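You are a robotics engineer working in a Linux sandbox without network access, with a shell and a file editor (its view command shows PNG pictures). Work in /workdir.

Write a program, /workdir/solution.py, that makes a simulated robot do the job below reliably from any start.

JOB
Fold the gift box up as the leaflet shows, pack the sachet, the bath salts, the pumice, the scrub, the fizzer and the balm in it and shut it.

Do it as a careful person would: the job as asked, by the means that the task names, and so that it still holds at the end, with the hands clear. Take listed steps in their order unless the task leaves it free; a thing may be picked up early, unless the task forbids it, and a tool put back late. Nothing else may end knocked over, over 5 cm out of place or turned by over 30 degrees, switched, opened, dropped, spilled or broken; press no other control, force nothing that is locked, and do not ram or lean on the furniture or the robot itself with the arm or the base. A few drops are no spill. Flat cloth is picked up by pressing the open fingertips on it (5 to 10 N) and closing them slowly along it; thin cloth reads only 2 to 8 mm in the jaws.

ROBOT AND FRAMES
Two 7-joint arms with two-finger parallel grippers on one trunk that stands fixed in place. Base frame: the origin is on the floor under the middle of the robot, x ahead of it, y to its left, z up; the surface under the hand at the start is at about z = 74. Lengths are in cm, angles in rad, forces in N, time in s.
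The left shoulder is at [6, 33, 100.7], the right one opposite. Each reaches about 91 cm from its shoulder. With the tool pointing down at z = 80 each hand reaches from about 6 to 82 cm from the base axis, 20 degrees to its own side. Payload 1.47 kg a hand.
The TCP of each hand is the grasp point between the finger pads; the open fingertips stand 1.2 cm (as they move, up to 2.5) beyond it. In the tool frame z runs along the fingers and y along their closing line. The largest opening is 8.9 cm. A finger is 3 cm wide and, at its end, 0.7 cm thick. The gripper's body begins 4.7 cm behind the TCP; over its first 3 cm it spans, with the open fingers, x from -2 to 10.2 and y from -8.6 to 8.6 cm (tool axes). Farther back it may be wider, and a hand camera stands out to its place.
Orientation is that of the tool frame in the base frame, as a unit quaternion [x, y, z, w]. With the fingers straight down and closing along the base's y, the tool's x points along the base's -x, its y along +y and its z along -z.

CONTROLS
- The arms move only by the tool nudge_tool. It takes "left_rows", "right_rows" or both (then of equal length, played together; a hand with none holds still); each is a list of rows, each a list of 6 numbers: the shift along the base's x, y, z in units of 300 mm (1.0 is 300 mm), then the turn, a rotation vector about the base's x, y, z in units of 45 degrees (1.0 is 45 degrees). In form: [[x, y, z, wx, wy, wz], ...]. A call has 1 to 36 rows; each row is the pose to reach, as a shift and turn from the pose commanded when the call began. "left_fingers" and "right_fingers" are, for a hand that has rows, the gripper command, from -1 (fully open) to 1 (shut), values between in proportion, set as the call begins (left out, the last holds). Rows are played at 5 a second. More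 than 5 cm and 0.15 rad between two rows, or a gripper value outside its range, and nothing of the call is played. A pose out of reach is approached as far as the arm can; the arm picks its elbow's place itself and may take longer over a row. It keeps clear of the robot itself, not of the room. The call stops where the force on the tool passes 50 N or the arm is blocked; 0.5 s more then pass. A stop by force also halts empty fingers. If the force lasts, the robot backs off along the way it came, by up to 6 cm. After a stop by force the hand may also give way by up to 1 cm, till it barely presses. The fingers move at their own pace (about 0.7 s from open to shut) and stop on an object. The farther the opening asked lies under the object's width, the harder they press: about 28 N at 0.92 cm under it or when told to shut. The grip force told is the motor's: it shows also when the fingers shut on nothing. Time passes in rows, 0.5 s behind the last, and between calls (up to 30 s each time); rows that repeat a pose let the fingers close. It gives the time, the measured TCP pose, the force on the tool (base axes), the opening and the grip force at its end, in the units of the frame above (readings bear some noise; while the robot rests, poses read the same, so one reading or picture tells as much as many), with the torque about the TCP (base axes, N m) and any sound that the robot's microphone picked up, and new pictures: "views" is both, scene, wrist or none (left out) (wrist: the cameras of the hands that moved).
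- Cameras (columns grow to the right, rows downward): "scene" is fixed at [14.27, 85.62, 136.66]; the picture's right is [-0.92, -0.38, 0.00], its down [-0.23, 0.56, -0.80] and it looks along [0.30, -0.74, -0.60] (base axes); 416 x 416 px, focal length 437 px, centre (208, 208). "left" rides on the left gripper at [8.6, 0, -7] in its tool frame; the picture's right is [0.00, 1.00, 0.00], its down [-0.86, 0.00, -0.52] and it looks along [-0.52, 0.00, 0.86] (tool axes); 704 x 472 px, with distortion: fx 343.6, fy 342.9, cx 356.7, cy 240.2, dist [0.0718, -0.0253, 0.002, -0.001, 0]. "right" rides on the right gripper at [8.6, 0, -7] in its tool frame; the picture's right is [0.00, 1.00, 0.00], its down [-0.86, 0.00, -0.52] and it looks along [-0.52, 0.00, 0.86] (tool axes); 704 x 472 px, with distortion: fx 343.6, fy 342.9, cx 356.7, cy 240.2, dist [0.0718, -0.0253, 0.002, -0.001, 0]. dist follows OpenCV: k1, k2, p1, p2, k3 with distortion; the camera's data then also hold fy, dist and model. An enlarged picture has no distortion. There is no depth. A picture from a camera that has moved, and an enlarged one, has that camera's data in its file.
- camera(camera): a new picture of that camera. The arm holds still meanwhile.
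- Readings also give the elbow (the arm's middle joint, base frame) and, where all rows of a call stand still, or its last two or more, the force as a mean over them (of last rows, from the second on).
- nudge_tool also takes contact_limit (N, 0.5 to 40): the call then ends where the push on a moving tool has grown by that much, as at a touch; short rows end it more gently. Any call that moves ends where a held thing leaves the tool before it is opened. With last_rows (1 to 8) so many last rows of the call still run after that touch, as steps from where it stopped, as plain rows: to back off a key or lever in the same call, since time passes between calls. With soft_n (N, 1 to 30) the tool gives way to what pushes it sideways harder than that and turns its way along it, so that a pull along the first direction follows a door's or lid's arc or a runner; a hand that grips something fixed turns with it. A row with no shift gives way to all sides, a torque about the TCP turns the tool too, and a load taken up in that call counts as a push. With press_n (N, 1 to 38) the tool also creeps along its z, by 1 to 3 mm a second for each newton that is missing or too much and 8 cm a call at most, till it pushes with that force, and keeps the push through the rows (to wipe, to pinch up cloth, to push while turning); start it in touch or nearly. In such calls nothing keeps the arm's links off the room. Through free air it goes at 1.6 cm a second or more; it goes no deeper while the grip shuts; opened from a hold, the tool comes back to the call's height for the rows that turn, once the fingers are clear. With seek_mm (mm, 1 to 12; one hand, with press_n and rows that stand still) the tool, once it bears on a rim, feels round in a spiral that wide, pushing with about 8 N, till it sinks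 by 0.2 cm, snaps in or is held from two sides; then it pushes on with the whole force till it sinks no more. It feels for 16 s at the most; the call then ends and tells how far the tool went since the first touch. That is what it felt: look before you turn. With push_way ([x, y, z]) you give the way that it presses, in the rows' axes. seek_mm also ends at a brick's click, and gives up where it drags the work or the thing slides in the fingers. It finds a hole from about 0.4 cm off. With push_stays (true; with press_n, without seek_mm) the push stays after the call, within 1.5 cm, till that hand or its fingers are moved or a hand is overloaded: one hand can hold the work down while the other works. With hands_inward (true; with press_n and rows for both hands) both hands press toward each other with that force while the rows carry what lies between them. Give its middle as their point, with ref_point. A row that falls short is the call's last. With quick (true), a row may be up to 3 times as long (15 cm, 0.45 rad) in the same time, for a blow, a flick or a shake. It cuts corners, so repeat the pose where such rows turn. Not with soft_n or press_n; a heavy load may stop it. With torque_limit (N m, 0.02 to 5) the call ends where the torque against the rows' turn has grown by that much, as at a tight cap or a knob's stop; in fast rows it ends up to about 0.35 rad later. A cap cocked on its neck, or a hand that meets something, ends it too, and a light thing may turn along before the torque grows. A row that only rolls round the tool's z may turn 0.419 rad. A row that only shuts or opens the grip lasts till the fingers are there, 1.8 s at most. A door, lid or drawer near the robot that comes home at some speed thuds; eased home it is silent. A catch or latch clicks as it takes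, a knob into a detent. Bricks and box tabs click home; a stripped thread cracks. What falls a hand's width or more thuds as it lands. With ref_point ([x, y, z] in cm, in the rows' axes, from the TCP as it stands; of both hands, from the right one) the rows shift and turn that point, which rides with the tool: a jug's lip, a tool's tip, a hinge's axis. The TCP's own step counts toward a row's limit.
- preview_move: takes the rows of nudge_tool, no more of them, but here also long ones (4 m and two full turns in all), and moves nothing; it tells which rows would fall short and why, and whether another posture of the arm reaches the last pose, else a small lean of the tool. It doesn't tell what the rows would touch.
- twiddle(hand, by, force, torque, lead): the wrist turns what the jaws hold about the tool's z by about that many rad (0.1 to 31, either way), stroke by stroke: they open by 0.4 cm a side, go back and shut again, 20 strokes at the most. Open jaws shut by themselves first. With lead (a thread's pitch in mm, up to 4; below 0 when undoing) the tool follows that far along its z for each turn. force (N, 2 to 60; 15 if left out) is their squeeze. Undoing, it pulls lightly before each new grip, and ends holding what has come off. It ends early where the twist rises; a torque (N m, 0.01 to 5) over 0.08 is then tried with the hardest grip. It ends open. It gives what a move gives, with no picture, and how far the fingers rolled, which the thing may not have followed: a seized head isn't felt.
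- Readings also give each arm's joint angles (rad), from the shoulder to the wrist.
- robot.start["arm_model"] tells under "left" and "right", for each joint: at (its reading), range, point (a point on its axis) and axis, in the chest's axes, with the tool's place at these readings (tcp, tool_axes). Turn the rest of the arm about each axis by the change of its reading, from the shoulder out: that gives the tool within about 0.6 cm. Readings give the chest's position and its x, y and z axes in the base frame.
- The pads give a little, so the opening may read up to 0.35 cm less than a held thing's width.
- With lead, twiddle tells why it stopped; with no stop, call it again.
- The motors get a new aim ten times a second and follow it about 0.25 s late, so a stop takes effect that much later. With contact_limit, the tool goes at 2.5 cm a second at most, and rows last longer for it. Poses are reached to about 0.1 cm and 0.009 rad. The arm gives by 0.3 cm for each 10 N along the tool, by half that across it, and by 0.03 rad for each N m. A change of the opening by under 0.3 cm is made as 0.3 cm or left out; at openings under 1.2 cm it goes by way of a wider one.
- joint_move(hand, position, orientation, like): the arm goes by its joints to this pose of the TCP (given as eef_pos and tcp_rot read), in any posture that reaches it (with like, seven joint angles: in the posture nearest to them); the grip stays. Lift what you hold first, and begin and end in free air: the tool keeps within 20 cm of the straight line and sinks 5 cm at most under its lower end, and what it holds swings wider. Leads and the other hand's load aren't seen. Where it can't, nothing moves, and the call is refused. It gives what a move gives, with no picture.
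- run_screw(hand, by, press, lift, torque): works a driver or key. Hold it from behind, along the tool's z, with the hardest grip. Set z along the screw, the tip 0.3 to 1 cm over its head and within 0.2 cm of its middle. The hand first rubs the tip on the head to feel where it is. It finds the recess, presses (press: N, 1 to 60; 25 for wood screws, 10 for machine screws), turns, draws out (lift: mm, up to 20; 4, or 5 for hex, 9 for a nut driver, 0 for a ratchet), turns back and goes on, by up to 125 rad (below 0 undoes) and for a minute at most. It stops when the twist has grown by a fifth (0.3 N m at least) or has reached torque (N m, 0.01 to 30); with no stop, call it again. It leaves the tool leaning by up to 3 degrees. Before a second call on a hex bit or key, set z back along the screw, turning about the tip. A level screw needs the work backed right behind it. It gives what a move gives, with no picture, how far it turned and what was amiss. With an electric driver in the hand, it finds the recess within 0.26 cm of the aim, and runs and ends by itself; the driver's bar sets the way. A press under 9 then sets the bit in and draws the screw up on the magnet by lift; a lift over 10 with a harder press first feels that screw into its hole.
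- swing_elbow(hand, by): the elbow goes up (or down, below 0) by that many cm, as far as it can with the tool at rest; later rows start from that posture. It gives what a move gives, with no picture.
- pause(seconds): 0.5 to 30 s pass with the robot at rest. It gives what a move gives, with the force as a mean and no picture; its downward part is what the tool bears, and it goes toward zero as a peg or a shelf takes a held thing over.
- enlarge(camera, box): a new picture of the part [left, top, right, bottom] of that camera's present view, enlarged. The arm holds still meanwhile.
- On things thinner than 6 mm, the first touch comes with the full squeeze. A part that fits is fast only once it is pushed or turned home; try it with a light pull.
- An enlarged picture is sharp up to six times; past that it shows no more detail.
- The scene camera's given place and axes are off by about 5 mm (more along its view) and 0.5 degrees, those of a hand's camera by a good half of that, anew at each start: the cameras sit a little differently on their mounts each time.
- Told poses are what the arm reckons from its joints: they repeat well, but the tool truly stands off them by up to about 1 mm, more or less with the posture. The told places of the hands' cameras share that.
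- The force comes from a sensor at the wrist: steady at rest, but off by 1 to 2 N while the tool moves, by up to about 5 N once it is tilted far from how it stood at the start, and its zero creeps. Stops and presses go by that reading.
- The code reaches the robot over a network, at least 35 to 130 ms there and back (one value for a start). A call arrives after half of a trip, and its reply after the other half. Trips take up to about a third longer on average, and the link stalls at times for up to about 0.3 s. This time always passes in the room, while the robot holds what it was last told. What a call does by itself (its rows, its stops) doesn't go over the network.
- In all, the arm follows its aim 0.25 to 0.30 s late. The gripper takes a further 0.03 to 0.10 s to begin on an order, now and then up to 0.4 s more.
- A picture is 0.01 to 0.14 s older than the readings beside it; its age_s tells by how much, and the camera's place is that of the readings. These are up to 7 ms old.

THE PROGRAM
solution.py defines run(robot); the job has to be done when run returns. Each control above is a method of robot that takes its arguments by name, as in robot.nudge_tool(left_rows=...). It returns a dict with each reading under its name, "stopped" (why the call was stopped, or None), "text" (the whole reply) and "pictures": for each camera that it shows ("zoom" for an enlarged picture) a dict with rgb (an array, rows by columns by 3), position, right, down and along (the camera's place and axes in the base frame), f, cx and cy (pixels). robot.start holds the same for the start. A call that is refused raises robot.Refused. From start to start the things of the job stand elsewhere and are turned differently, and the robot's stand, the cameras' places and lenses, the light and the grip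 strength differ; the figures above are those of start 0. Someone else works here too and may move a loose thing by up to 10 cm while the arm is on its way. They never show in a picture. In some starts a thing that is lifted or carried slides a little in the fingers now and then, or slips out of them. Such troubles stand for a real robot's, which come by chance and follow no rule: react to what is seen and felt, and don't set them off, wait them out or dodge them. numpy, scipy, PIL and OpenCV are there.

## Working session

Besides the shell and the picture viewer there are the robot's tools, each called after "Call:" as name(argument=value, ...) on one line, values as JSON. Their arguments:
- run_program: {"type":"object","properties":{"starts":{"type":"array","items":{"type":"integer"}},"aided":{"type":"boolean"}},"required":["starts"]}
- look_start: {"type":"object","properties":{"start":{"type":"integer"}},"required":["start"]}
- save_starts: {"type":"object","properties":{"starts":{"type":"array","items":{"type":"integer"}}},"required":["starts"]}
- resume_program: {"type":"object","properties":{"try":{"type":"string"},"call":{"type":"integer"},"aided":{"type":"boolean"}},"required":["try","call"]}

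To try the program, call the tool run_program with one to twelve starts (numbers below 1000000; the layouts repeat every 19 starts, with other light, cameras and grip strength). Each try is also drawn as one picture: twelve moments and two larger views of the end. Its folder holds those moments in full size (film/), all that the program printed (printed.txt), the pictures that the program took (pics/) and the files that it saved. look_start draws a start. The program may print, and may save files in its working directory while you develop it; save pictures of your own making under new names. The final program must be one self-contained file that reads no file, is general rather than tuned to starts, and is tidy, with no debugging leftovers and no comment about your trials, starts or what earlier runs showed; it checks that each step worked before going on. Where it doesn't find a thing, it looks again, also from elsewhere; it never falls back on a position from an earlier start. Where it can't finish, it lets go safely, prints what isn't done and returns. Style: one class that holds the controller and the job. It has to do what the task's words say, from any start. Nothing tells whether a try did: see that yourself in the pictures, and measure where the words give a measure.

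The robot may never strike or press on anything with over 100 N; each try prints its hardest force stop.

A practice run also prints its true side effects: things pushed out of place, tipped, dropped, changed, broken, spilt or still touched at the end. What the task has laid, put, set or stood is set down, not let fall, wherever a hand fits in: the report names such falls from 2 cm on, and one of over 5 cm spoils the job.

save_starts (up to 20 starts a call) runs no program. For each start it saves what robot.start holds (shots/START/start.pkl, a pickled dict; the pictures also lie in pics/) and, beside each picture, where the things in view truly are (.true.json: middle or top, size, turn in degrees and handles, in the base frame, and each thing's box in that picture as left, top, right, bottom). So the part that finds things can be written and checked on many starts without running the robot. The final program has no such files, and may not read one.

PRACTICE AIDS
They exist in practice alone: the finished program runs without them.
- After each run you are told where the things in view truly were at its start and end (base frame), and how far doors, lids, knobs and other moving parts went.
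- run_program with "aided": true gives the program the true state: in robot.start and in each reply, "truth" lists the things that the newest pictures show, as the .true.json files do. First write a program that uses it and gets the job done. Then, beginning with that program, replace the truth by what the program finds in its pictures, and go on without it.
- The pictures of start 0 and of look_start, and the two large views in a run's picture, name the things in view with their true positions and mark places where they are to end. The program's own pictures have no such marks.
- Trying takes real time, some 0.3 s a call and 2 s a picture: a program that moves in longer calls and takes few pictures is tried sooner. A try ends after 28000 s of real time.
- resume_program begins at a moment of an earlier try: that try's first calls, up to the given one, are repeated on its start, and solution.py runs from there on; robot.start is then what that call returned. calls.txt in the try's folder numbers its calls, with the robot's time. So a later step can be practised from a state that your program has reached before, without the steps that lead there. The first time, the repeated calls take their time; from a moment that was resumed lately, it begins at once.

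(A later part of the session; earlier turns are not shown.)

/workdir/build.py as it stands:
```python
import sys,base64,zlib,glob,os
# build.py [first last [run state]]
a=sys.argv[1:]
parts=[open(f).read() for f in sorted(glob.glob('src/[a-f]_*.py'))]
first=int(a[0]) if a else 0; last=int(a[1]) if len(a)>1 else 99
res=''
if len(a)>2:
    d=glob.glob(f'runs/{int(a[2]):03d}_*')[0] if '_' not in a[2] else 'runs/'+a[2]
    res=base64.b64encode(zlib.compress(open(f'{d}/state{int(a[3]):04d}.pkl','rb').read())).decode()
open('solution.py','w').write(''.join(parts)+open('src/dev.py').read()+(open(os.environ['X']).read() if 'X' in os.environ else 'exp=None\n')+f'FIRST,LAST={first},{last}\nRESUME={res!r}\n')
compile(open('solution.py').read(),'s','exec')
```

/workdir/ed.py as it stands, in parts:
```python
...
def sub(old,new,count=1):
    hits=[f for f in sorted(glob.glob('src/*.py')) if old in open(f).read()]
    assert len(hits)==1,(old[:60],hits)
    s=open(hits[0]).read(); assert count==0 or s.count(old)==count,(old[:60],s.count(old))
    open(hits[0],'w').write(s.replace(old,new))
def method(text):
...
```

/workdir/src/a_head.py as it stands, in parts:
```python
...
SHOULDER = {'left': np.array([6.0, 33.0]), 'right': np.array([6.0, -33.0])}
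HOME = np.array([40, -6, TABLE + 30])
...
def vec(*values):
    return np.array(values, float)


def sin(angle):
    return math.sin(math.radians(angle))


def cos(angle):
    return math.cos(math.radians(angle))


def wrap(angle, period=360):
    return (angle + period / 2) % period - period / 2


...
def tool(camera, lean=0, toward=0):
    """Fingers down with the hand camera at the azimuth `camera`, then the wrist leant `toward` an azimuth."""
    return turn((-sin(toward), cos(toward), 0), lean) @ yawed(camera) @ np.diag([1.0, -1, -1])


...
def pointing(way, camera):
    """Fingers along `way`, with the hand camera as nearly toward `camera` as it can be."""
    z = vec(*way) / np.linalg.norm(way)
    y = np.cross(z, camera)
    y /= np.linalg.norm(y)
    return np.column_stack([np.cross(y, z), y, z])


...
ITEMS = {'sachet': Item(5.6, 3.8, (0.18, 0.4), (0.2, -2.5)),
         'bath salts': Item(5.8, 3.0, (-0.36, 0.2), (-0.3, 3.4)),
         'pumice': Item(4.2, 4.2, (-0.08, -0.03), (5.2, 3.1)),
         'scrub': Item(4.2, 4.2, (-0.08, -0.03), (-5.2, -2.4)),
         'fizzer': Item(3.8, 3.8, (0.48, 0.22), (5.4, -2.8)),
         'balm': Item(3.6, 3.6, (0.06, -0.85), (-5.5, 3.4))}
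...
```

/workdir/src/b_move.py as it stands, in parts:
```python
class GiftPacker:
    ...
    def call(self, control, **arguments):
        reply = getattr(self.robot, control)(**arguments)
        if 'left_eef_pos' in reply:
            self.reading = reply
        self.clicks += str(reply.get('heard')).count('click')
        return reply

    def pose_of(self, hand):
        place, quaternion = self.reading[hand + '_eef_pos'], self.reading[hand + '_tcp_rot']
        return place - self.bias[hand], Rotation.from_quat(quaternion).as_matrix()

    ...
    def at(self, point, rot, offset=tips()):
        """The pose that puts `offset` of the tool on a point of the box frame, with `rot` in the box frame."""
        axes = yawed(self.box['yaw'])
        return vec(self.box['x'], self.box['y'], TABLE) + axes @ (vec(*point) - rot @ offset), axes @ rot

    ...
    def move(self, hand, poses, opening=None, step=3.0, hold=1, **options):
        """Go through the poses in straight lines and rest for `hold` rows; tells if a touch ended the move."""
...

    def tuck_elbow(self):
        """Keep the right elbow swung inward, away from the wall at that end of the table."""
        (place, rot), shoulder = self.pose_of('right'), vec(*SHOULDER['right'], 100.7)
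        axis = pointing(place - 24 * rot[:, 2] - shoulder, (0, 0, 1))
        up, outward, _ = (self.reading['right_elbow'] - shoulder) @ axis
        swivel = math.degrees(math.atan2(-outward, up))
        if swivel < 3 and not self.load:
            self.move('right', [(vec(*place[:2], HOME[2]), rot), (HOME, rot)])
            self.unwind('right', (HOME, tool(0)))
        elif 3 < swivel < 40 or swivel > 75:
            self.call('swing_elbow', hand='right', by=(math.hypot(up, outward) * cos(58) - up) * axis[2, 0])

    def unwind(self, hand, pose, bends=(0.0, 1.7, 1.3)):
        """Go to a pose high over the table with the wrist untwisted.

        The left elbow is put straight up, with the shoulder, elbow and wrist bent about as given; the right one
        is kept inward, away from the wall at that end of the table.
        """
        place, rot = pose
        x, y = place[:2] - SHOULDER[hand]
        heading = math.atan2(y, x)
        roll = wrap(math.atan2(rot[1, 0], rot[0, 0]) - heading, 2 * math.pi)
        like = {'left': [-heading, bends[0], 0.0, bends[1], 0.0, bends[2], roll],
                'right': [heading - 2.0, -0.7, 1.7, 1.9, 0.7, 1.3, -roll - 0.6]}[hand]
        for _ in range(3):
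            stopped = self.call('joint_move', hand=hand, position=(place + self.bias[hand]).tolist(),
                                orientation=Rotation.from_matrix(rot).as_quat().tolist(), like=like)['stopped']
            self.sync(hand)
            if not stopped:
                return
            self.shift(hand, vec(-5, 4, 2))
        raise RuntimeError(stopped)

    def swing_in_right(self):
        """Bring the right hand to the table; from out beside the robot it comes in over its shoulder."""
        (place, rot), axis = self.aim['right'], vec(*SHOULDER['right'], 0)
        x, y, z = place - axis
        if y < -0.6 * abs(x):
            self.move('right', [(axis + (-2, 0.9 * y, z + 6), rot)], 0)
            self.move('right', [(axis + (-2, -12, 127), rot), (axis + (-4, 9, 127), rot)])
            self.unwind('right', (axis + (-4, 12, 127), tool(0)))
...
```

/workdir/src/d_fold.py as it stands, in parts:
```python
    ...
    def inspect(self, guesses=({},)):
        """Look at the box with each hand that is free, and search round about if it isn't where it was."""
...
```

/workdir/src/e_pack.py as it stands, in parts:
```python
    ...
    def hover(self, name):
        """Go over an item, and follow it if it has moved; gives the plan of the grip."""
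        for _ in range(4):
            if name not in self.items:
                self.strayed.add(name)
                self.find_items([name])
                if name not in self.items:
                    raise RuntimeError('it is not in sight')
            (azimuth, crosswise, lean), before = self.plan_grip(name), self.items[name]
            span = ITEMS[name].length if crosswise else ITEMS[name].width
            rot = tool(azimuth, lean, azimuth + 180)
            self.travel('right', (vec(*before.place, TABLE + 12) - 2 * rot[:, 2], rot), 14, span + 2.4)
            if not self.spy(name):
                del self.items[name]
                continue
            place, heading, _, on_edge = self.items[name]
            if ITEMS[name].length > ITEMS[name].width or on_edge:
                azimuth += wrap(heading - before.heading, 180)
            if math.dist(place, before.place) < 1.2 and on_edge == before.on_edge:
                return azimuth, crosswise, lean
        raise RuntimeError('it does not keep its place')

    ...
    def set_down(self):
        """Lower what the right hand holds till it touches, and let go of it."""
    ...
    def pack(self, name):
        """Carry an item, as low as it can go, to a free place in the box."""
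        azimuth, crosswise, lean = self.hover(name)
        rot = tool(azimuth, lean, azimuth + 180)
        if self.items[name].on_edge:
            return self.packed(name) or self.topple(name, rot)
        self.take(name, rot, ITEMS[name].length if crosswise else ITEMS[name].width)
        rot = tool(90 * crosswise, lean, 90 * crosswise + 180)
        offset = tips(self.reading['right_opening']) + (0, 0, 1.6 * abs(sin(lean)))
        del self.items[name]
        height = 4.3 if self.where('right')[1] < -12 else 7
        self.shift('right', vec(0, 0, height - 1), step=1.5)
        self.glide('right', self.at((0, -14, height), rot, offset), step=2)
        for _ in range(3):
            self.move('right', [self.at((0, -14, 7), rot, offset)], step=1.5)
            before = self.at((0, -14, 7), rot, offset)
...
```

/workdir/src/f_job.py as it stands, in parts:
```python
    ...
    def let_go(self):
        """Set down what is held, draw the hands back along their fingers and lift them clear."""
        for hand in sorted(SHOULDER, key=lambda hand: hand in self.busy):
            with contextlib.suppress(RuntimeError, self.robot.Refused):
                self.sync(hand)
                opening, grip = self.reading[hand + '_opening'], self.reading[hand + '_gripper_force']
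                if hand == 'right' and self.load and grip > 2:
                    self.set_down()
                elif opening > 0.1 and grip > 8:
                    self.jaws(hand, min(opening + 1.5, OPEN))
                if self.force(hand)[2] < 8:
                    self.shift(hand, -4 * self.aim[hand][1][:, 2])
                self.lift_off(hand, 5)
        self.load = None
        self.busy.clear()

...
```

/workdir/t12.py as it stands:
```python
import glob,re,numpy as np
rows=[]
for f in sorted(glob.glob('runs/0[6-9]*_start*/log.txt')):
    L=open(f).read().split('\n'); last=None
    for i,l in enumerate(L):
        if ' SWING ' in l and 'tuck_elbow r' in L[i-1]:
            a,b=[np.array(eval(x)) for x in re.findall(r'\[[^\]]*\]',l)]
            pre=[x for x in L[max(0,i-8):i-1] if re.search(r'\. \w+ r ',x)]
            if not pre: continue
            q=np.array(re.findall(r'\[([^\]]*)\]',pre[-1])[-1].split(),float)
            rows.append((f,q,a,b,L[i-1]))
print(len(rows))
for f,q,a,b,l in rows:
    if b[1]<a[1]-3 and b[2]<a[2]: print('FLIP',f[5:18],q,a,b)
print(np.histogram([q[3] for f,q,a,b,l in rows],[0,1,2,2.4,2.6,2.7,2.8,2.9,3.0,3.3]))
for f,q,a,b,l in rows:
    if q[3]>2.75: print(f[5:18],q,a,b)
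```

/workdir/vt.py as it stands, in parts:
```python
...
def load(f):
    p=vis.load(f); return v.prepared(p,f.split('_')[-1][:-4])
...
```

```bash
cd /workdir && sed -i "s/if ' SWING ' in l and /if ' SWING ' in l and l.count('[')==2 and /" t12.py && python3 t12.py | head -60
```

```text
209
FLIP 080_start223/ [-0.8 -1.4  0.5  3.1  0.6  1.5 -1.3] [-12.91 -11.71 109.3 ] [-19.41 -48.1  104.12]
FLIP 080_start223/ [-0.4 -1.4  0.5  3.1  0.9  1.4 -1.2] [-18.9  -19.01 109.18] [-12.69 -55.91 103.69]
FLIP 086_start236/ [-0.7 -1.1  0.1  2.8  0.2  1.5 -0.7] [-10.8  -17.09 119.51] [-19.5  -45.3  109.79]
FLIP 086_start236/ [-0.8 -0.9  0.5  2.7  0.6  1.4 -0.6] [ -7.1  -16.1  121.41] [ -5.69 -57.11 113.8 ]
FLIP 096_start413/ [-0.9 -0.5  0.6  3.   0.9  1.1 -2.6] [  1.61 -22.79 128.3 ] [ -8.3  -48.1  121.99]
(array([ 8, 41, 80, 42, 13, 18,  3,  1,  3]), array([0. , 1. , 2. , 2.4, 2.6, 2.7, 2.8, 2.9, 3. , 3.3]))
080_start223/ [-0.8 -1.4  0.5  3.1  0.6  1.5 -1.3] [-12.91 -11.71 109.3 ] [-19.41 -48.1  104.12]
080_start223/ [-0.4 -1.4  0.5  3.1  0.9  1.4 -1.2] [-18.9  -19.01 109.18] [-12.69 -55.91 103.69]
086_start236/ [-0.7 -1.1  0.1  2.8  0.2  1.5 -0.7] [-10.8  -17.09 119.51] [-19.5  -45.3  109.79]
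086_start236/ [-0.4 -1.1  0.6  2.8  0.6  1.5 -0.3] [-14.81 -19.89 117.5 ] [-11.69 -11.9  111.99]
093_start264/ [-1.1 -0.7  1.3  2.8  1.   0.9 -2.2] [  2.  -15.  124.1] [  1.9   -8.   116.39]
096_start413/ [-0.7 -0.7  0.4  2.9  0.7  1.3 -2.4] [ -4.4  -20.91 125.89] [  8.12  -6.4  114.01]
096_start413/ [-0.9 -0.5  0.6  3.   0.9  1.1 -2.6] [  1.61 -22.79 128.3 ] [ -8.3  -48.1  121.99]
```

```bash
cd /workdir && cat ed.py && python3 - <<'E'
from ed import *
import inspect
print(inspect.signature(sub))
E
```

```text
import re,glob
def sub(old,new,count=1):
    hits=[f for f in sorted(glob.glob('src/*.py')) if old in open(f).read()]
    assert len(hits)==1,(old[:60],hits)
    s=open(hits[0]).read(); assert count==0 or s.count(old)==count,(old[:60],s.count(old))
    open(hits[0],'w').write(s.replace(old,new))
def method(text):
    "replace methods of the same name (not in dev.py)"
    for block in re.split(r'\n(?=    def |    @static)',text.strip('\n')):
        name=re.search(r'def (\w+)\(',block).group(1)
        for f in sorted(glob.glob('src/[a-f]_*.py')):
            s=open(f).read(); m=re.search(r'^    def '+name+r'\(.*?(?=^\n    [^ ]|\Z)',s,re.S|re.M)
            if m:
                open(f,'w').write(s[:m.start()]+block.rstrip('\n')+'\n'+s[m.end():]); last=name; break
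        else:
            for f in sorted(glob.glob('src/[a-f]_*.py')):
                s=open(f).read(); m=re.search(r'^    def '+last+r'\(.*?(?=^\n    [^ ]|\Z)',s,re.S|re.M)
                if m: open(f,'w').write(s[:m.end()].rstrip('\n')+'\n\n'+block.rstrip('\n')+'\n'+s[m.end():]); last=name; break
def drop(name):
    for f in sorted(glob.glob('src/[a-f]_*.py')):
        s=open(f).read(); m=re.search(r'^    def '+name+r'\(.*?(?=^\n    [^ ]|\Z)\n?',s,re.S|re.M)
        if m: open(f,'w').write(s[:m.start()]+s[m.end():]); return
    raise KeyError(name)
(old, new, count=1)
```

```bash
cd /workdir && python3 - <<'E'
from ed import *
method('''
    def tuck_elbow(self):
        """Keep the right elbow swung inward, away from the wall at that end of the table.

        A tightly folded arm may swing the other way round, which is not risked with a load.
        """
        (place, rot), shoulder = self.pose_of('right'), vec(*SHOULDER['right'], 100.7)
        axis = pointing(place - 24 * rot[:, 2] - shoulder, (0, 0, 1))
        up, outward, _ = (self.reading['right_elbow'] - shoulder) @ axis
        swivel, folded = math.degrees(math.atan2(-outward, up)), self.reading['right_joint angles'][3] > 2.65
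        if swivel < -20:
            self.call('swing_elbow', hand='right', by=(math.hypot(up, outward) - up) * axis[2, 0])
        if swivel < 3 and not self.load:
            self.move('right', [(vec(*place[:2], HOME[2]), rot), (HOME, rot)])
            self.unwind('right', (HOME, tool(0)))
        elif (3 < swivel < 40 or swivel > 75) and not (self.load and folded):
            self.call('swing_elbow', hand='right', by=(math.hypot(up, outward) * cos(58) - up) * axis[2, 0])

    def plan_grip(self, name):
        """The grip's azimuth, whether it spans the item's length, and its lean for taking and for setting down.

        The wrist has to pass in front of the shoulder, so room on the wall's side of it does not count.
        """
        (length, width, _, slot), (place, heading, _, on_edge) = ITEMS[name], self.items[name]
        x, y = place - SHOULDER['right']
        radial = math.degrees(math.atan2(y, x))
        target = self.at((*slot, 0), tool(0))[0][:2]
        grips = [(radial + extra, False) for extra in range(-40, 81, 10)]
        if length > width or on_edge:
            grips = [(radial + wrap(heading + extra - radial), extra % 180 > 0)
                     for extra in range(0, 360, 180 if on_edge else 90)]

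        def strain(point, azimuth, lean):
            wrist = point - 27 * sin(lean) * vec(cos(azimuth), sin(azimuth)) - SHOULDER['right']
            return max(2 * (30 - np.linalg.norm(wrist.clip(0))), 3 * (np.linalg.norm(wrist) - 69), 0)

        def cost(plan):
            azimuth, crosswise, lean, last_lean = plan
            twist = abs(azimuth - np.clip(azimuth, max(radial - 60, -20), radial + 90))
            room = self.room(name, place, azimuth, (1.6, (length if crosswise else width) / 2 + 2.5))
            return (strain(place, azimuth, lean) + strain(target, self.box['yaw'] + 90 * crosswise, last_lean)
                    + twist / 5 - 3 * min(room, 0.5) + 0.5 * crosswise + (last_lean - lean) / 4
                    + abs(lean) / 30 + abs(azimuth - radial - 10) / 200)

        return min(((*grip, lean, lean + tilt) for grip in grips for lean in range(-15, 31, 3) for tilt in (0, 6, 12)),
                   key=cost)
''')
sub("(azimuth, crosswise, lean), before = self.plan_grip(name), self.items[name]","(azimuth, crosswise, lean, last_lean), before = self.plan_grip(name), self.items[name]")
sub("return azimuth, crosswise, lean\n","return azimuth, crosswise, lean, last_lean\n")
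sub("azimuth, crosswise, lean = self.hover(name)","azimuth, crosswise, lean, last_lean = self.hover(name)")
sub("rot = tool(90 * crosswise, lean, 90 * crosswise + 180)","rot = tool(90 * crosswise, last_lean, 90 * crosswise + 180)")
sub("""                if hand == 'right' and self.load and grip > 2:
                    self.set_down()""","""                if hand == 'right' and self.load and grip > 2:
                    self.tuck_elbow()
                    self.set_down()""")
E
python3 build.py 6 7 096_start413 536; grep -n "== packing" runs/096_start413/log.txt | head
```

```text
553:490 t777 == packing the sachet
580:512 t809 == packing the bath salts
609:536 t845 == packing the pumice
702:615 t946 == packing the scrub
731:640 t983 == packing the fizzer
756:661 t1013 == packing the balm
```

Call:
resume_program(try="096_start413", call=536, aided=true)

```text
start 413: the program ran to its end; ended at 1026 s after 131 calls; force stops 0; side effects: none; picture: runs/102_start413/film.png
truly, at the start (base frame, cm): gift box middle [33.8, 13.2, 74.1], turned -10.0 degrees; sachet middle [26.6, -21.1, 75.6], turned 16.0 degrees; gift box inside top [33.9, 13.3, 74.3], turned -10.0 degrees; bath salts middle [38.7, -36.5, 75.7], turned 7.0 degrees; pumice middle [28.3, -29.7, 75.5], turned 12.0 degrees; scrub middle [30.3, -38.3, 75.6], turned 4.0 degrees; fizzer middle [35.1, -19.2, 75.6], turned 12.0 degrees; balm middle [36.9, -27.8, 75.4], turned 22.0 degrees; gift box leaflet middle [67.4, 9.1, 87.3], turned -96.0 degrees; gift box right front ear middle [43.8, 0.5, 74.1], turned to -0.0 degrees (shut 90.0, open 0.0); gift box right side middle [45.7, 11.1, 74.1], turned to 0.0 degrees (shut 90.0, open 0.0); gift box right back ear middle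 [47.5, 21.4, 74.1], turned to 0.0 degrees (shut 90.0, open 0.0); gift box front wall middle [32.0, 2.7, 74.1], turned to -0.0 degrees (shut 90.0, open 0.0); gift box wall top middle [31.5, 0.1, 74.1], turned to -0.0 degrees (shut 90.0, open 0.0); gift box inner wall middle [31.0, -2.6, 74.1], turned to 0.0 degrees (shut 90.0, open 0.0); gift box back wall middle [35.7, 23.6, 74.1], turned to -0.0 degrees (shut 90.0, open 0.0)
truly, at the end (base frame, cm): gift box middle [36.9, 22.9, 74.1], turned 0.0 degrees; sachet middle [37.1, 20.3, 75.3], turned 0.0 degrees; gift box inside top [36.9, 23.1, 74.3], turned 0.0 degrees; bath salts middle [36.7, 26.3, 75.4], turned 0.0 degrees; pumice middle [42.3, 26.0, 75.2], turned 7.0 degrees; scrub middle [32.1, 20.4, 75.3], turned 8.0 degrees; fizzer middle [42.2, 20.1, 75.3], turned -23.0 degrees; balm middle [31.3, 26.2, 75.2], turned -13.0 degrees; gift box wall top middle [36.9, 15.1, 79.0], turned to 80.0 degrees (shut 90.0, open 0.0); gift box inner wall middle [36.9, 15.4, 76.7], turned to 99.0 degrees (shut 90.0, open 0.0); gift box front wall middle [36.9, 14.7, 76.6], turned to 89.5 degrees (shut 90.0, open 0.0); gift box lid flap middle [36.9, 44.6, 90.0], turned to 54.9 degrees (shut 90.0, open 0.0); gift box right front ear middle [43.7, 15.1, 76.6], turned to 89.6 degrees (shut 90.0, open 0.0); gift box left side middle [27.3, 22.9, 76.6], turned to 90.0 degrees (shut 90.0, open 0.0); gift box right side middle [46.6, 22.9, 76.6], turned to 88.8 degrees (shut 90.0, open 0.0); gift box left back ear middle [30.0, 30.9, 76.5], turned to 85.6 degrees (shut 90.0, open 0.0)
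truly, parts that move: gift box right front ear turns from 90 (shut) to 0 (open) degrees: -0 at the start, -27.9 to 147.5 on the way, 89.6 at the end; gift box right side turns from 90 (shut) to 0 (open) degrees: 0 at the start, 0 to 146.6 on the way, 88.8 at the end; gift box right back ear turns from 90 (shut) to 0 (open) degrees: 0 at the start, -27.9 to 145.4 on the way, 85.3 at the end; gift box front wall turns from 90 (shut) to 0 (open) degrees: -0 at the start, -0 to 90.5 on the way, 89.5 at the end; gift box wall top turns from 90 (shut) to 0 (open) degrees: -0 at the start, -0 to 97.4 on the way, 80 at the end; gift box inner wall turns from 90 (shut) to 0 (open) degrees: 0 at the start, 0 to 110.2 on the way, 99 at the end; gift box back wall turns from 90 (shut) to 0 (open) degrees: -0 at the start, -0 to 27.6 on the way, 27.6 at the end; gift box lid turns from 90 (shut) to 0 (open) degrees: 0 at the start, 0 to 52.1 on the way, 22.7 at the end
packing the balm: the jaws have missed it
done 667 1025.9
```

```bash
cd /workdir && cut -c1-170 runs/102_start413/log.txt | grep -v "move l" | head -150
```

```text
536 t845 == finding the items
536 t845 == packing the sachet
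536 t845 == packing the bath salts
536 t845 == packing the pumice
536 t845 grip [  8.   0. -15.  -3.]
537 t846    . move r [-0.33  3.4  12.65] [-0.4  1.  -1. ] 3.93 g0 [-1.5 -1.2  1.8  1.1  1.2  1.6  0.7] -5.0
538 t848    . move r [ -3.06 -15.32  12.23] [-0.3  0.8 -1. ] 6.6 g0 [-1.  -1.1  1.5  1.9  1.1  1.5  0.2] -9.0
539 t849    . move r [ -5.79 -34.01  11.95] [-0.4  1.3 -0.8] 6.6 g0 [-0.8 -1.   1.3  2.4  0.9  1.5 -0.2] -12.0
540 t851    . move r [ -8.49 -52.89  11.63] [-0.3  1.  -1.1] 6.6 g0 [-1.  -0.9  1.   2.7  0.7  1.4 -0.7] -12.0
541 t852    . move r [ -8.51 -52.81  11.64] [-0.4  0.9 -0.9] 6.6 g0 [-1.  -1.   1.   2.7  0.7  1.4 -0.7] -12.0
542 t853    . move r [ -8.54 -52.81  11.53] [-0.4  1.  -0.9] 6.6 g0 [-1.  -1.   1.   2.7  0.7  1.4 -0.7] -12.0
543 t853 sight pumice [ 28.2 -29.9] 188  e [-0.1 -0.2] 0
544 t854    . move r [ -8.66 -52.78   4.34] [-0.3  1.  -0.8] 6.6 g0 [-1.  -0.8  1.3  2.8  0.8  1.2 -0.7] -13.0
545 t857    . move r [ -8.69 -52.78   1.38] [-0.3  1.  -1. ] 6.6 g0 [-1.1 -0.8  1.4  2.8  0.9  1.1 -0.7] -13.0
546 t859    . move r [ -8.69 -52.78   1.38] [-0.3  0.9 -0.8] 4.03 g18 [-1.1 -0.8  1.4  2.8  0.9  1.1 -0.7] -13.0
547 t860    . move r [ -8.67 -52.77   4.67] [-0.3  0.9 -1.1] 4.03 g18 [-1.  -0.8  1.3  2.8  0.8  1.2 -0.7] -13.0
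548 t862    . move r [ -4.31 -33.4    4.6 ] [-0.3  0.9 -1.1] 4.03 g18 [-0.9 -0.9  1.5  2.5  1.   1.2 -0.2] -12.0
549 t865    . move r [  0.05 -14.03   4.63] [-0.3  0.9 -1.3] 4.03 g18 [-1.2 -1.   1.8  1.9  1.1  1.3  0.2] -7.0
550 t866    . move r [  0.07 -14.01   7.4 ] [-0.3  1.1 -1.2] 4.03 g18 [-1.1 -1.   1.7  1.9  1.1  1.3  0.2] -8.0
551 t866 look0 r 26/28 36.90 22.85 -0.1 e(-0.0 -0.0 -0.1) fwr90 wt85/80 iw95/99 bw27 l24 fl52/55 nw91 nfe84/90 nbe86 nwg101 fw88 ffe84/90 fbe86 fwg101
551 t866 slot [5.2 3.1]
552 t871    . move r [5.21 3.08 3.66] [-0.4  0.9 -1. ] 4.03 g18 [-1.7 -1.3  2.   0.9  1.1  1.5  0.6] -5.0
553 t873 STOP stopped in row 3 (right hand): the force on the tool changed by as much as was asked; the commanded pose now l
553 t873    . move r [5.25 3.1  1.34] [-0.2  1.2 -0.7] 4.03 g18 [-1.7 -1.3  2.   0.9  1.1  1.4  0.6] -5.0
554 t874    . move r [5.27 3.09 1.33] [-0.4  1.1 -0.9] 4.91 g0 [-1.7 -1.3  2.   0.9  1.1  1.4  0.6] -5.0
555 t876    . move r [5.69 3.09 9.31] [-0.3  1.2 -0.7] 4.91 g0 [-1.8 -1.2  2.   0.8  1.1  1.6  0.7] -6.0
556 t877    . move r [ 5.71  3.14 13.35] [-0.4  1.  -0.7] 4.91 g0 [-1.8 -1.2  2.   0.6  1.1  1.7  0.7] -7.0
557 t878    . move r [ 5.71  3.14 13.33] [-0.3  1.1 -0.7] 4.91 g0 [-1.8 -1.2  2.   0.6  1.1  1.7  0.7] -7.0
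558 t878 sight pumice [42.6 25.8] 215  e [ 0.3 -0.2] 0
558 t878 == packing the scrub
558 t878 grip [ -3.   0. -12. -12.]
559 t880    . move r [ 5.71  3.14 13.33] [-0.3  1.  -0.7] 4.91 g0 [-1.8 -1.2  2.   0.6  1.1  1.7  0.7] -7.0
560 t881    . move r [  2.66 -13.08  12.84] [-0.4  1.1 -0.7] 6.63 g0 [-1.3 -1.   1.7  1.7  1.   1.5  0.3] -8.0
561 t883    . move r [ -0.38 -29.21  12.43] [-0.2  1.2 -0.8] 6.63 g0 [-1.  -0.8  1.4  2.2  0.9  1.4  0. ] -12.0
562 t884    . move r [ -3.35 -45.45  12.06] [-0.2  1.3 -0.7] 6.63 g0 [-0.9 -0.8  1.1  2.6  0.8  1.4 -0.3] -14.0
563 t886    . move r [ -6.43 -61.63  11.56] [-0.4  1.2 -0.6] 6.63 g0 [-1.2 -0.7  0.9  2.7  0.5  1.2 -0.6] -15.0
564 t887    . tuck_elbow r [ -6.34 -61.54  11.61] [-0.1  1.3 -0.6] 6.63 g0 [-1.4 -1.1  1.1  2.6  0.8  1.5 -0.9] -8.0
564 t887 SWING [3.09, -15.1, 124.31] [7.29, -7.9, 116.6]
565 t888    . move r [ -6.37 -61.56  11.6 ] [-0.3  1.1 -0.8] 6.63 g0 [-1.4 -1.1  1.1  2.6  0.8  1.5 -0.9] -8.0
566 t889    . move r [ -6.37 -61.56  11.6 ] [-0.3  1.1 -0.7] 6.63 g0 [-1.4 -1.1  1.1  2.6  0.8  1.5 -0.9] -8.0
567 t889 sight scrub [ 30.1 -38.4] 246  e [-0.2 -0.1] 0
568 t891    . move r [ -6.71 -61.19   4.28] [-0.3  1.2 -0.9] 6.63 g0 [-1.5 -1.   1.4  2.7  1.   1.3 -0.9] -8.0
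569 t893    . move r [ -6.72 -61.22   1.27] [-0.4  1.1 -0.9] 6.63 g0 [-1.5 -1.   1.5  2.7  1.1  1.2 -0.9] -9.0
570 t895    . move r [ -6.72 -61.22   1.26] [-0.4  1.1 -0.8] 4.16 g19 [-1.5 -1.   1.5  2.7  1.1  1.2 -0.9] -9.0
571 t896    . move r [ -6.7  -61.28   4.57] [-0.2  1.2 -1.1] 4.16 g18 [-1.5 -1.   1.3  2.7  1.   1.3 -0.9] -8.0
572 t898    . move r [ -4.46 -45.47   4.57] [-0.2  1.1 -1. ] 4.16 g18 [-1.1 -1.1  1.4  2.6  1.1  1.4 -0.5] -8.0
573 t901    . move r [ -2.08 -29.83   4.54] [-0.5  0.9 -1.2] 4.16 g19 [-1.1 -1.1  1.6  2.3  1.2  1.5 -0.1] -7.0
574 t903    . move r [  0.09 -14.05   4.5 ] [-0.5  0.9 -1.2] 4.16 g18 [-1.3 -1.2  1.7  1.8  1.2  1.6  0.2] -5.0
575 t904    . move r [  0.1  -14.04   7.26] [-0.4  0.9 -1.1] 4.16 g18 [-1.3 -1.1  1.7  1.8  1.2  1.6  0.2] -6.0
576 t904 look1 r 29/33 36.98 22.87 -0.2 e(0.1 -0.0 -0.2) fwr90 wt85/80 iw95/99 bw27 l24 fl52/55 nw91 nfe84/90 nbe86 nwg101 fw88 ffe84/90 fbe86 fwg101
576 t904 slot [-5.2 -2.4]
577 t908    . move r [-5.07 -2.43  3.56] [-0.2  0.9 -1.2] 4.16 g18 [-1.3 -1.2  1.8  1.5  1.3  1.6  0.4] -4.0
578 t910 STOP stopped in row 2 (right hand): the force on the tool changed by as much as was asked; the commanded pose now l
578 t910    . move r [-5.07 -2.42  0.97] [-0.3  1.2 -0.3] 4.11 g18 [-1.3 -1.3  1.8  1.5  1.3  1.5  0.4] -4.0
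579 t912    . move r [-5.07 -2.42  0.97] [-0.4  1.1 -0.6] 5.04 g0 [-1.3 -1.3  1.8  1.5  1.3  1.5  0.4] -4.0
580 t914    . move r [-3.34 -2.43  8.78] [-0.4  1.1 -0.9] 5.04 g0 [-1.4 -1.2  1.8  1.4  1.2  1.7  0.5] -5.0
581 t915    . move r [-3.41 -2.47 12.77] [-0.4  0.9 -0.8] 5.04 g0 [-1.4 -1.1  1.7  1.3  1.2  1.7  0.5] -6.0
582 t916    . move r [-3.41 -2.47 12.78] [-0.5  0.9 -0.8] 5.04 g0 [-1.4 -1.1  1.7  1.3  1.2  1.7  0.5] -6.0
583 t916 sight scrub [32.1 20.2] 261  e [-0.  -0.2] 0
583 t916 == packing the fizzer
583 t916 grip [35.  0.  0.  0.]
584 t917    . move r [-3.41 -2.47 12.78] [-0.4  0.9 -0.8] 5.04 g0 [-1.4 -1.1  1.7  1.3  1.2  1.7  0.5] -6.0
585 t920    . move r [ -2.62 -22.29  12.17] [-0.3  1.  -0.7] 6.24 g0 [-1.  -1.1  1.4  2.1  1.1  1.5 -0.2] -9.0
586 t921    . move r [ -1.76 -42.14  11.5 ] [-0.6  0.7 -1. ] 6.24 g0 [-0.8 -1.   1.2  2.6  1.   1.3 -0.9] -12.0
587 t922    . move r [ -1.71 -42.14  11.5 ] [-0.4  0.9 -0.8] 6.24 g0 [-0.8 -1.   1.2  2.6  1.   1.3 -0.9] -12.0
588 t923    . move r [ -1.71 -42.14  11.5 ] [-0.4  0.9 -0.8] 6.24 g0 [-0.8 -1.   1.2  2.6  1.   1.3 -0.9] -12.0
589 t923 sight fizzer [ 35.2 -19.3] 257  e [ 0.1 -0.1] 0
590 t925    . move r [ -1.68 -42.03   3.93] [-0.1  0.7 -0.6] 6.24 g0 [-0.9 -1.   1.4  2.7  1.2  1.1 -1. ] -11.0
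591 t927    . move r [ -1.65 -42.07   1.  ] [-0.2  0.9 -0.8] 6.24 g0 [-1.  -1.   1.6  2.7  1.3  1.  -1. ] -10.0
592 t929    . move r [ -1.65 -42.08   1.01] [-0.3  0.8 -0.7] 3.72 g17 [-1.  -1.   1.6  2.7  1.3  1.  -1. ] -10.0
593 t930    . move r [ -1.67 -42.08   4.26] [-0.2  1.  -1.2] 3.72 g18 [-0.9 -1.   1.4  2.7  1.2  1.1 -1. ] -11.0
594 t933    . move r [ -0.82 -28.09   4.24] [-0.1  0.8 -1.1] 3.72 g18 [-0.9 -1.1  1.6  2.4  1.2  1.2 -0.4] -9.0
595 t935    . move r [  0.01 -14.05   4.24] [-0.3  1.  -0.8] 3.72 g18 [-1.1 -1.2  1.7  1.9  1.2  1.3  0.2] -7.0
596 t937    . move r [  0.01 -14.02   6.96] [-0.3  0.8 -1.2] 3.72 g18 [-1.1 -1.1  1.7  1.9  1.2  1.3  0.2] -7.0
597 t937 look2 r 26/28 36.86 22.89 -0.1 e(-0.0 -0.0 -0.1) fwr90 wt85/80 iw95/99 bw27 l24 fl52/55 nw91 nfe84/90 nbe86 nwg101 fw88 ffe84/90 fbe86 fwg101
597 t937 slot [ 5.4 -2.8]
598 t940    . move r [ 5.38 -2.8   3.31] [-0.3  0.8 -1.2] 3.72 g17 [-1.4 -1.3  1.9  1.3  1.2  1.4  0.4] -4.0
599 t942 STOP stopped in row 2 (right hand): the force on the tool changed by as much as was asked; the commanded pose now l
599 t942    . move r [ 5.43 -2.79  0.7 ] [-0.4  1.1 -0.1] 3.72 g18 [-1.5 -1.3  1.9  1.3  1.2  1.3  0.4] -4.0
600 t944    . move r [ 5.43 -2.79  0.7 ] [-0.2  0.9 -0.6] 4.6 g0 [-1.5 -1.3  1.9  1.3  1.2  1.3  0.4] -4.0
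601 t946    . move r [ 5.5  -2.78  8.74] [-0.2  1.1 -0.9] 4.6 g0 [-1.5 -1.2  1.8  1.3  1.1  1.5  0.5] -5.0
602 t947    . move r [ 5.42 -2.79 12.74] [-0.2  0.9 -0.7] 4.6 g0 [-1.5 -1.1  1.8  1.2  1.1  1.5  0.5] -6.0
603 t948    . move r [ 5.41 -2.78 12.72] [-0.3  1.  -0.8] 4.6 g0 [-1.5 -1.1  1.8  1.2  1.1  1.5  0.5] -6.0
604 t948 sight fizzer [42.3 19.9] 253  e [ 0.1 -0.2] 0
604 t948 == packing the balm
604 t948 grip [19.  0.  0.  0.]
605 t949    . move r [ 5.41 -2.78 12.72] [-0.3  1.  -0.8] 4.6 g0 [-1.5 -1.1  1.8  1.2  1.1  1.5  0.5] -6.0
606 t952    . move r [  3.74 -18.7   12.36] [-0.3  1.  -0.7] 6.01 g0 [-1.1 -1.   1.6  1.9  1.   1.4  0. ] -8.0
607 t953    . move r [  1.97 -34.72  11.95] [-0.1  1.  -0.6] 6.01 g0 [-0.9 -1.   1.3  2.4  1.   1.3 -0.4] -11.0
608 t955    . move r [  0.25 -50.75  11.5 ] [-0.3  1.  -0.8] 6.01 g0 [-1.  -0.9  1.1  2.6  0.9  1.2 -0.9] -12.0
609 t957    . move r [  0.29 -50.8   11.51] [-0.3  1.  -0.7] 6.01 g0 [-1.  -0.9  1.1  2.6  0.9  1.2 -0.9] -12.0
610 t958    . move r [  0.29 -50.79  11.51] [-0.3  0.9 -0.7] 6.01 g0 [-1.  -0.9  1.1  2.6  0.9  1.2 -0.9] -12.0
611 t958 sight balm [ 37.1 -27.8] 237  e [ 0.2 -0. ] 0
612 t959    . move r [  0.34 -50.64   3.99] [-0.5  1.  -0.7] 6.01 g0 [-1.1 -0.8  1.4  2.7  1.   0.9 -0.9] -13.0
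613 t961    . move r [  0.3  -50.65   1.01] [-0.2  0.9 -0.7] 6.01 g0 [-1.2 -0.7  1.6  2.7  1.1  0.8 -1. ] -13.0
614 t963    . move r [  0.3  -50.65   1.01] [-0.2  0.9 -0.6] 3.2 g0 [-1.2 -0.7  1.6  2.7  1.1  0.8 -1. ] -13.0
615 t964    . move r [  0.3  -50.66   1.01] [-0.2  0.9 -0.6] 2.81 g0 [-1.2 -0.7  1.6  2.7  1.1  0.8 -1. ] -13.0
616 t966    . move r [  0.3  -50.65   1.01] [-0.2  0.9 -0.7] 2.39 g0 [-1.2 -0.7  1.6  2.7  1.1  0.8 -1. ] -13.0
618 t969    . let_go l [ 0.11 22.08 38.49] [-0.9 -0.9 -0.6] 2.99 g0 [ 0.6 -0.9 -0.6  2.2 -0.5  1.5  0.1]
620 t971    . move r [  0.28 -50.68   4.99] [-0.1  1.  -0.8] 2.39 g0 [-1.1 -0.8  1.3  2.7  1.   1.  -0.9] -13.0
621 t973    . let_go r [  0.32 -50.67   9.03] [-0.5  1.1 -0.6] 2.39 g0 [-1.  -0.9  1.2  2.7  0.9  1.1 -0.9] -13.0
622 t974    . move r [  0.27 -50.68  10.  ] [-0.2  0.9 -0.7] 2.39 g0 [-1.  -0.9  1.1  2.7  0.9  1.1 -0.9] -13.0
626 t977    . move r [  0.34 -50.65  11.52] [-0.1  1.1 -0.7] 2.39 g0 [-1.  -0.9  1.1  2.6  0.8  1.2 -0.8] -13.0
627 t979    . move r [  3.33 -34.63  15.08] [-0.   0.8 -0.3] 2.39 g0 [-1.  -0.9  1.3  2.3  0.9  1.3 -0.4] -12.0
628 t980    . move r [  6.41 -18.7   18.52] [-0.4  0.2 -1. ] 2.39 g0 [-1.2 -0.9  1.5  1.9  1.1  1.4  0.1] -10.0
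629 t981    . move r [  6.41 -18.68  18.63] [-0.3  0.8 -0.9] 2.39 g0 [-1.2 -0.9  1.5  1.9  1.1  1.4  0.1] -10.0
631 t981 look3 lr 426/446 36.97 22.95 0.0 e(0.1 0.0 0.0) fwr90 wt85/80 iw95/99 bw27 l24 fl52/55 nw91 nfe84/90 nbe86 nwg101 fw88 ffe84/90 fbe86 fwg101
631 t981 grip [19.  0.  0.  0.]
632 t983    . move r [  6.26 -18.75  18.63] [-0.2  0.8 -0.9] 2.39 g0 [-1.2 -0.9  1.5  1.9  1.1  1.4  0.1] -10.0
633 t984    . move r [  3.11 -34.76  15.09] [-0.3  0.5 -0.9] 6.01 g0 [-1.  -0.9  1.3  2.3  0.9  1.3 -0.4] -12.0
634 t986    . move r [  0.11 -50.79  11.53] [-0.1  0.7 -0.4] 6.01 g0 [-1.  -0.9  1.1  2.6  0.8  1.2 -0.8] -13.0
635 t987    . move r [  0.13 -50.76  11.54] [-0.   0.9 -0.7] 6.01 g0 [-1.  -0.9  1.1  2.6  0.8  1.2 -0.8] -13.0
636 t988    . move r [  0.12 -50.76  11.53] [ 0.   0.9 -0.7] 6.01 g0 [-1.  -0.9  1.1  2.6  0.8  1.2 -0.8] -13.0
637 t988 sight balm [ 30.6 -22.1] 233  e [1.2 0.3] 0
637 t988 grip [34.  0. -9. -9.]
638 t989    . move r [  0.12 -50.76  11.54] [ 0.1  0.9 -0.8] 6.01 g0 [-1.  -0.9  1.1  2.6  0.8  1.2 -0.8] -13.0
639 t990    . move r [ -6.49 -45.15  11.56] [ 0.2  1.  -0.4] 6.01 g0 [-0.7 -1.   1.1  2.6  0.8  1.4 -0.8] -14.0
640 t992    . move r [ -6.48 -45.14  11.56] [-0.1  1.1 -0.6] 6.01 g0 [-0.8 -1.   1.1  2.6  0.8  1.4 -0.8] -14.0
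641 t992    . move r [ -6.48 -45.14  11.56] [-0.   1.1 -0.7] 6.01 g0 [-0.8 -1.   1.1  2.6  0.8  1.4 -0.8] -14.0
642 t992 sight balm [ 29.7 -22.4] 248  e [0.3 0. ] 0
643 t994    . move r [ -7.4  -45.34   4.22] [ 0.3  0.9 -0.5] 6.01 g0 [-0.8 -0.9  1.3  2.7  0.9  1.1 -0.9] -14.0
644 t996    . move r [ -7.4  -45.33   1.23] [ 0.1  1.  -0.7] 6.01 g0 [-0.9 -0.8  1.5  2.8  1.   1.  -0.9] -13.0
645 t998    . move r [ -7.4  -45.33   1.23] [ 0.   1.  -0.7] 3.56 g19 [-0.9 -0.8  1.5  2.8  1.   1.  -0.9] -13.0
646 t1000    . move r [ -7.35 -45.33   4.57] [-0.1  1.  -1. ] 3.56 g19 [-0.8 -0.9  1.3  2.7  0.9  1.2 -0.9] -14.0
647 t1002    . move r [ -3.62 -29.68   4.49] [ 0.1  1.  -1.1] 3.56 g19 [-1.  -0.9  1.6  2.3  1.   1.3 -0.3] -11.0
648 t1004    . move r [  0.03 -14.02   4.48] [ 0.   0.9 -0.8] 3.56 g19 [-1.3 -1.   1.8  1.8  1.1  1.4  0.2] -7.0
649 t1005    . move r [  0.05 -14.04   7.21] [ 0.1  1.1 -1. ] 3.56 g19 [-1.2 -1.   1.8  1.8  1.1  1.4  0.2] -7.0
650 t1005 look4 r 30/34 36.94 22.86 -0.1 e(0.0 -0.0 -0.1) fwr90 wt85/80 iw95/99 bw27 l24 fl52/55 nw91 nfe85/90 nbe86 nwg101 fw88 ffe84/90 fbe86 fwg101
650 t1005 slot [-5.5  3.4]
651 t1010    . move r [-5.47  3.43  3.46] [-0.   1.1 -0.7] 3.56 g19 [-1.4 -1.2  2.   1.2  1.2  1.5  0.6] -4.0
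652 t1012 STOP stopped in row 2 (right hand): the force on the tool changed by as much as was asked; the commanded pose now l
652 t1012    . move r [-5.42  3.36  0.9 ] [-0.1  1.  -0.3] 3.56 g18 [-1.4 -1.2  2.   1.2  1.2  1.4  0.6] -4.0
653 t1013    . move r [-5.42  3.36  0.9 ] [-0.1  1.  -0.7] 4.47 g0 [-1.4 -1.2  2.   1.2  1.2  1.4  0.6] -4.0
654 t1015    . move r [-4.15  3.34  8.77] [-0.2  0.9 -0.8] 4.47 g0 [-1.5 -1.2  1.9  1.1  1.1  1.6  0.7] -5.0
655 t1017    . move r [-4.11  3.34 12.74] [-0.   0.9 -0.9] 4.47 g0 [-1.5 -1.1  1.9  1.1  1.1  1.6  0.7] -6.0
656 t1018    . move r [-4.13  3.36 12.73] [-0.   0.9 -0.8] 4.47 g0 [-1.5 -1.1  1.9  1.1  1.1  1.6  0.7] -6.0
657 t1018 sight balm False False 
658 t1019    . move r [-10.19   3.38  14.76] [-0.3  1.3 -1. ] 4.47 g0 [-1.3 -1.   1.9  1.2  1.1  1.6  0.7] -7.0
659 t1019 sight balm [31.7 26. ] 261  e [ 0.4 -0.2] 0
660 t1020    . move r [-10.19   3.38  17.6 ] [-0.3  1.2 -0.8] 4.47 g0 [-1.3 -1.   1.9  1.2  1.1  1.7  0.7] -7.0
661 t1022    . move r [-8.59 -5.81 19.23] [-0.   1.2 -0.8] 8.89 g0 [-0.8 -0.8  1.6  1.8  0.8  1.2  0.4] -15.0
662 t1023    . move r [-8.58 -5.8  19.22] [-0.1  1.  -1. ] 8.89 g0 [-0.8 -0.8  1.6  1.8  0.8  1.2  0.4] -15.0
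663 t1023 sight sachet [37.3 20.2] 214  e [ 0.2 -0.1] 0
663 t1023 sight bath salts [36.8 26.1] 232  e [ 0.1 -0.2] 0
663 t1023 sight scrub [32.2 20.4] 261  e [ 0.1 -0. ] 0
663 t1023 sight balm [31.4 26. ] 253  e [ 0.1 -0.2] 0
664 t1024    . move r [-8.59 -5.8  19.22] [-0.  1. -1.] 8.89 g0 [-0.8 -0.8  1.6  1.8  0.8  1.2  0.4] -15.0
665 t1025    . move r [-1.48 -9.47 17.66] [-0.   0.8 -1.2] 8.89 g0 [-0.8 -0.8  1.6  2.   0.8  1.   0.3] -14.0
666 t1026    . move r [-1.47 -9.48 15.49] [-0.2  0.8 -1. ] 8.89 g0 [-0.8 -0.8  1.7  2.   0.8  1.   0.3] -14.0
667 t1026 sight pumice [42.4 25.7] 222  e [ 0.1 -0.3] 0
```

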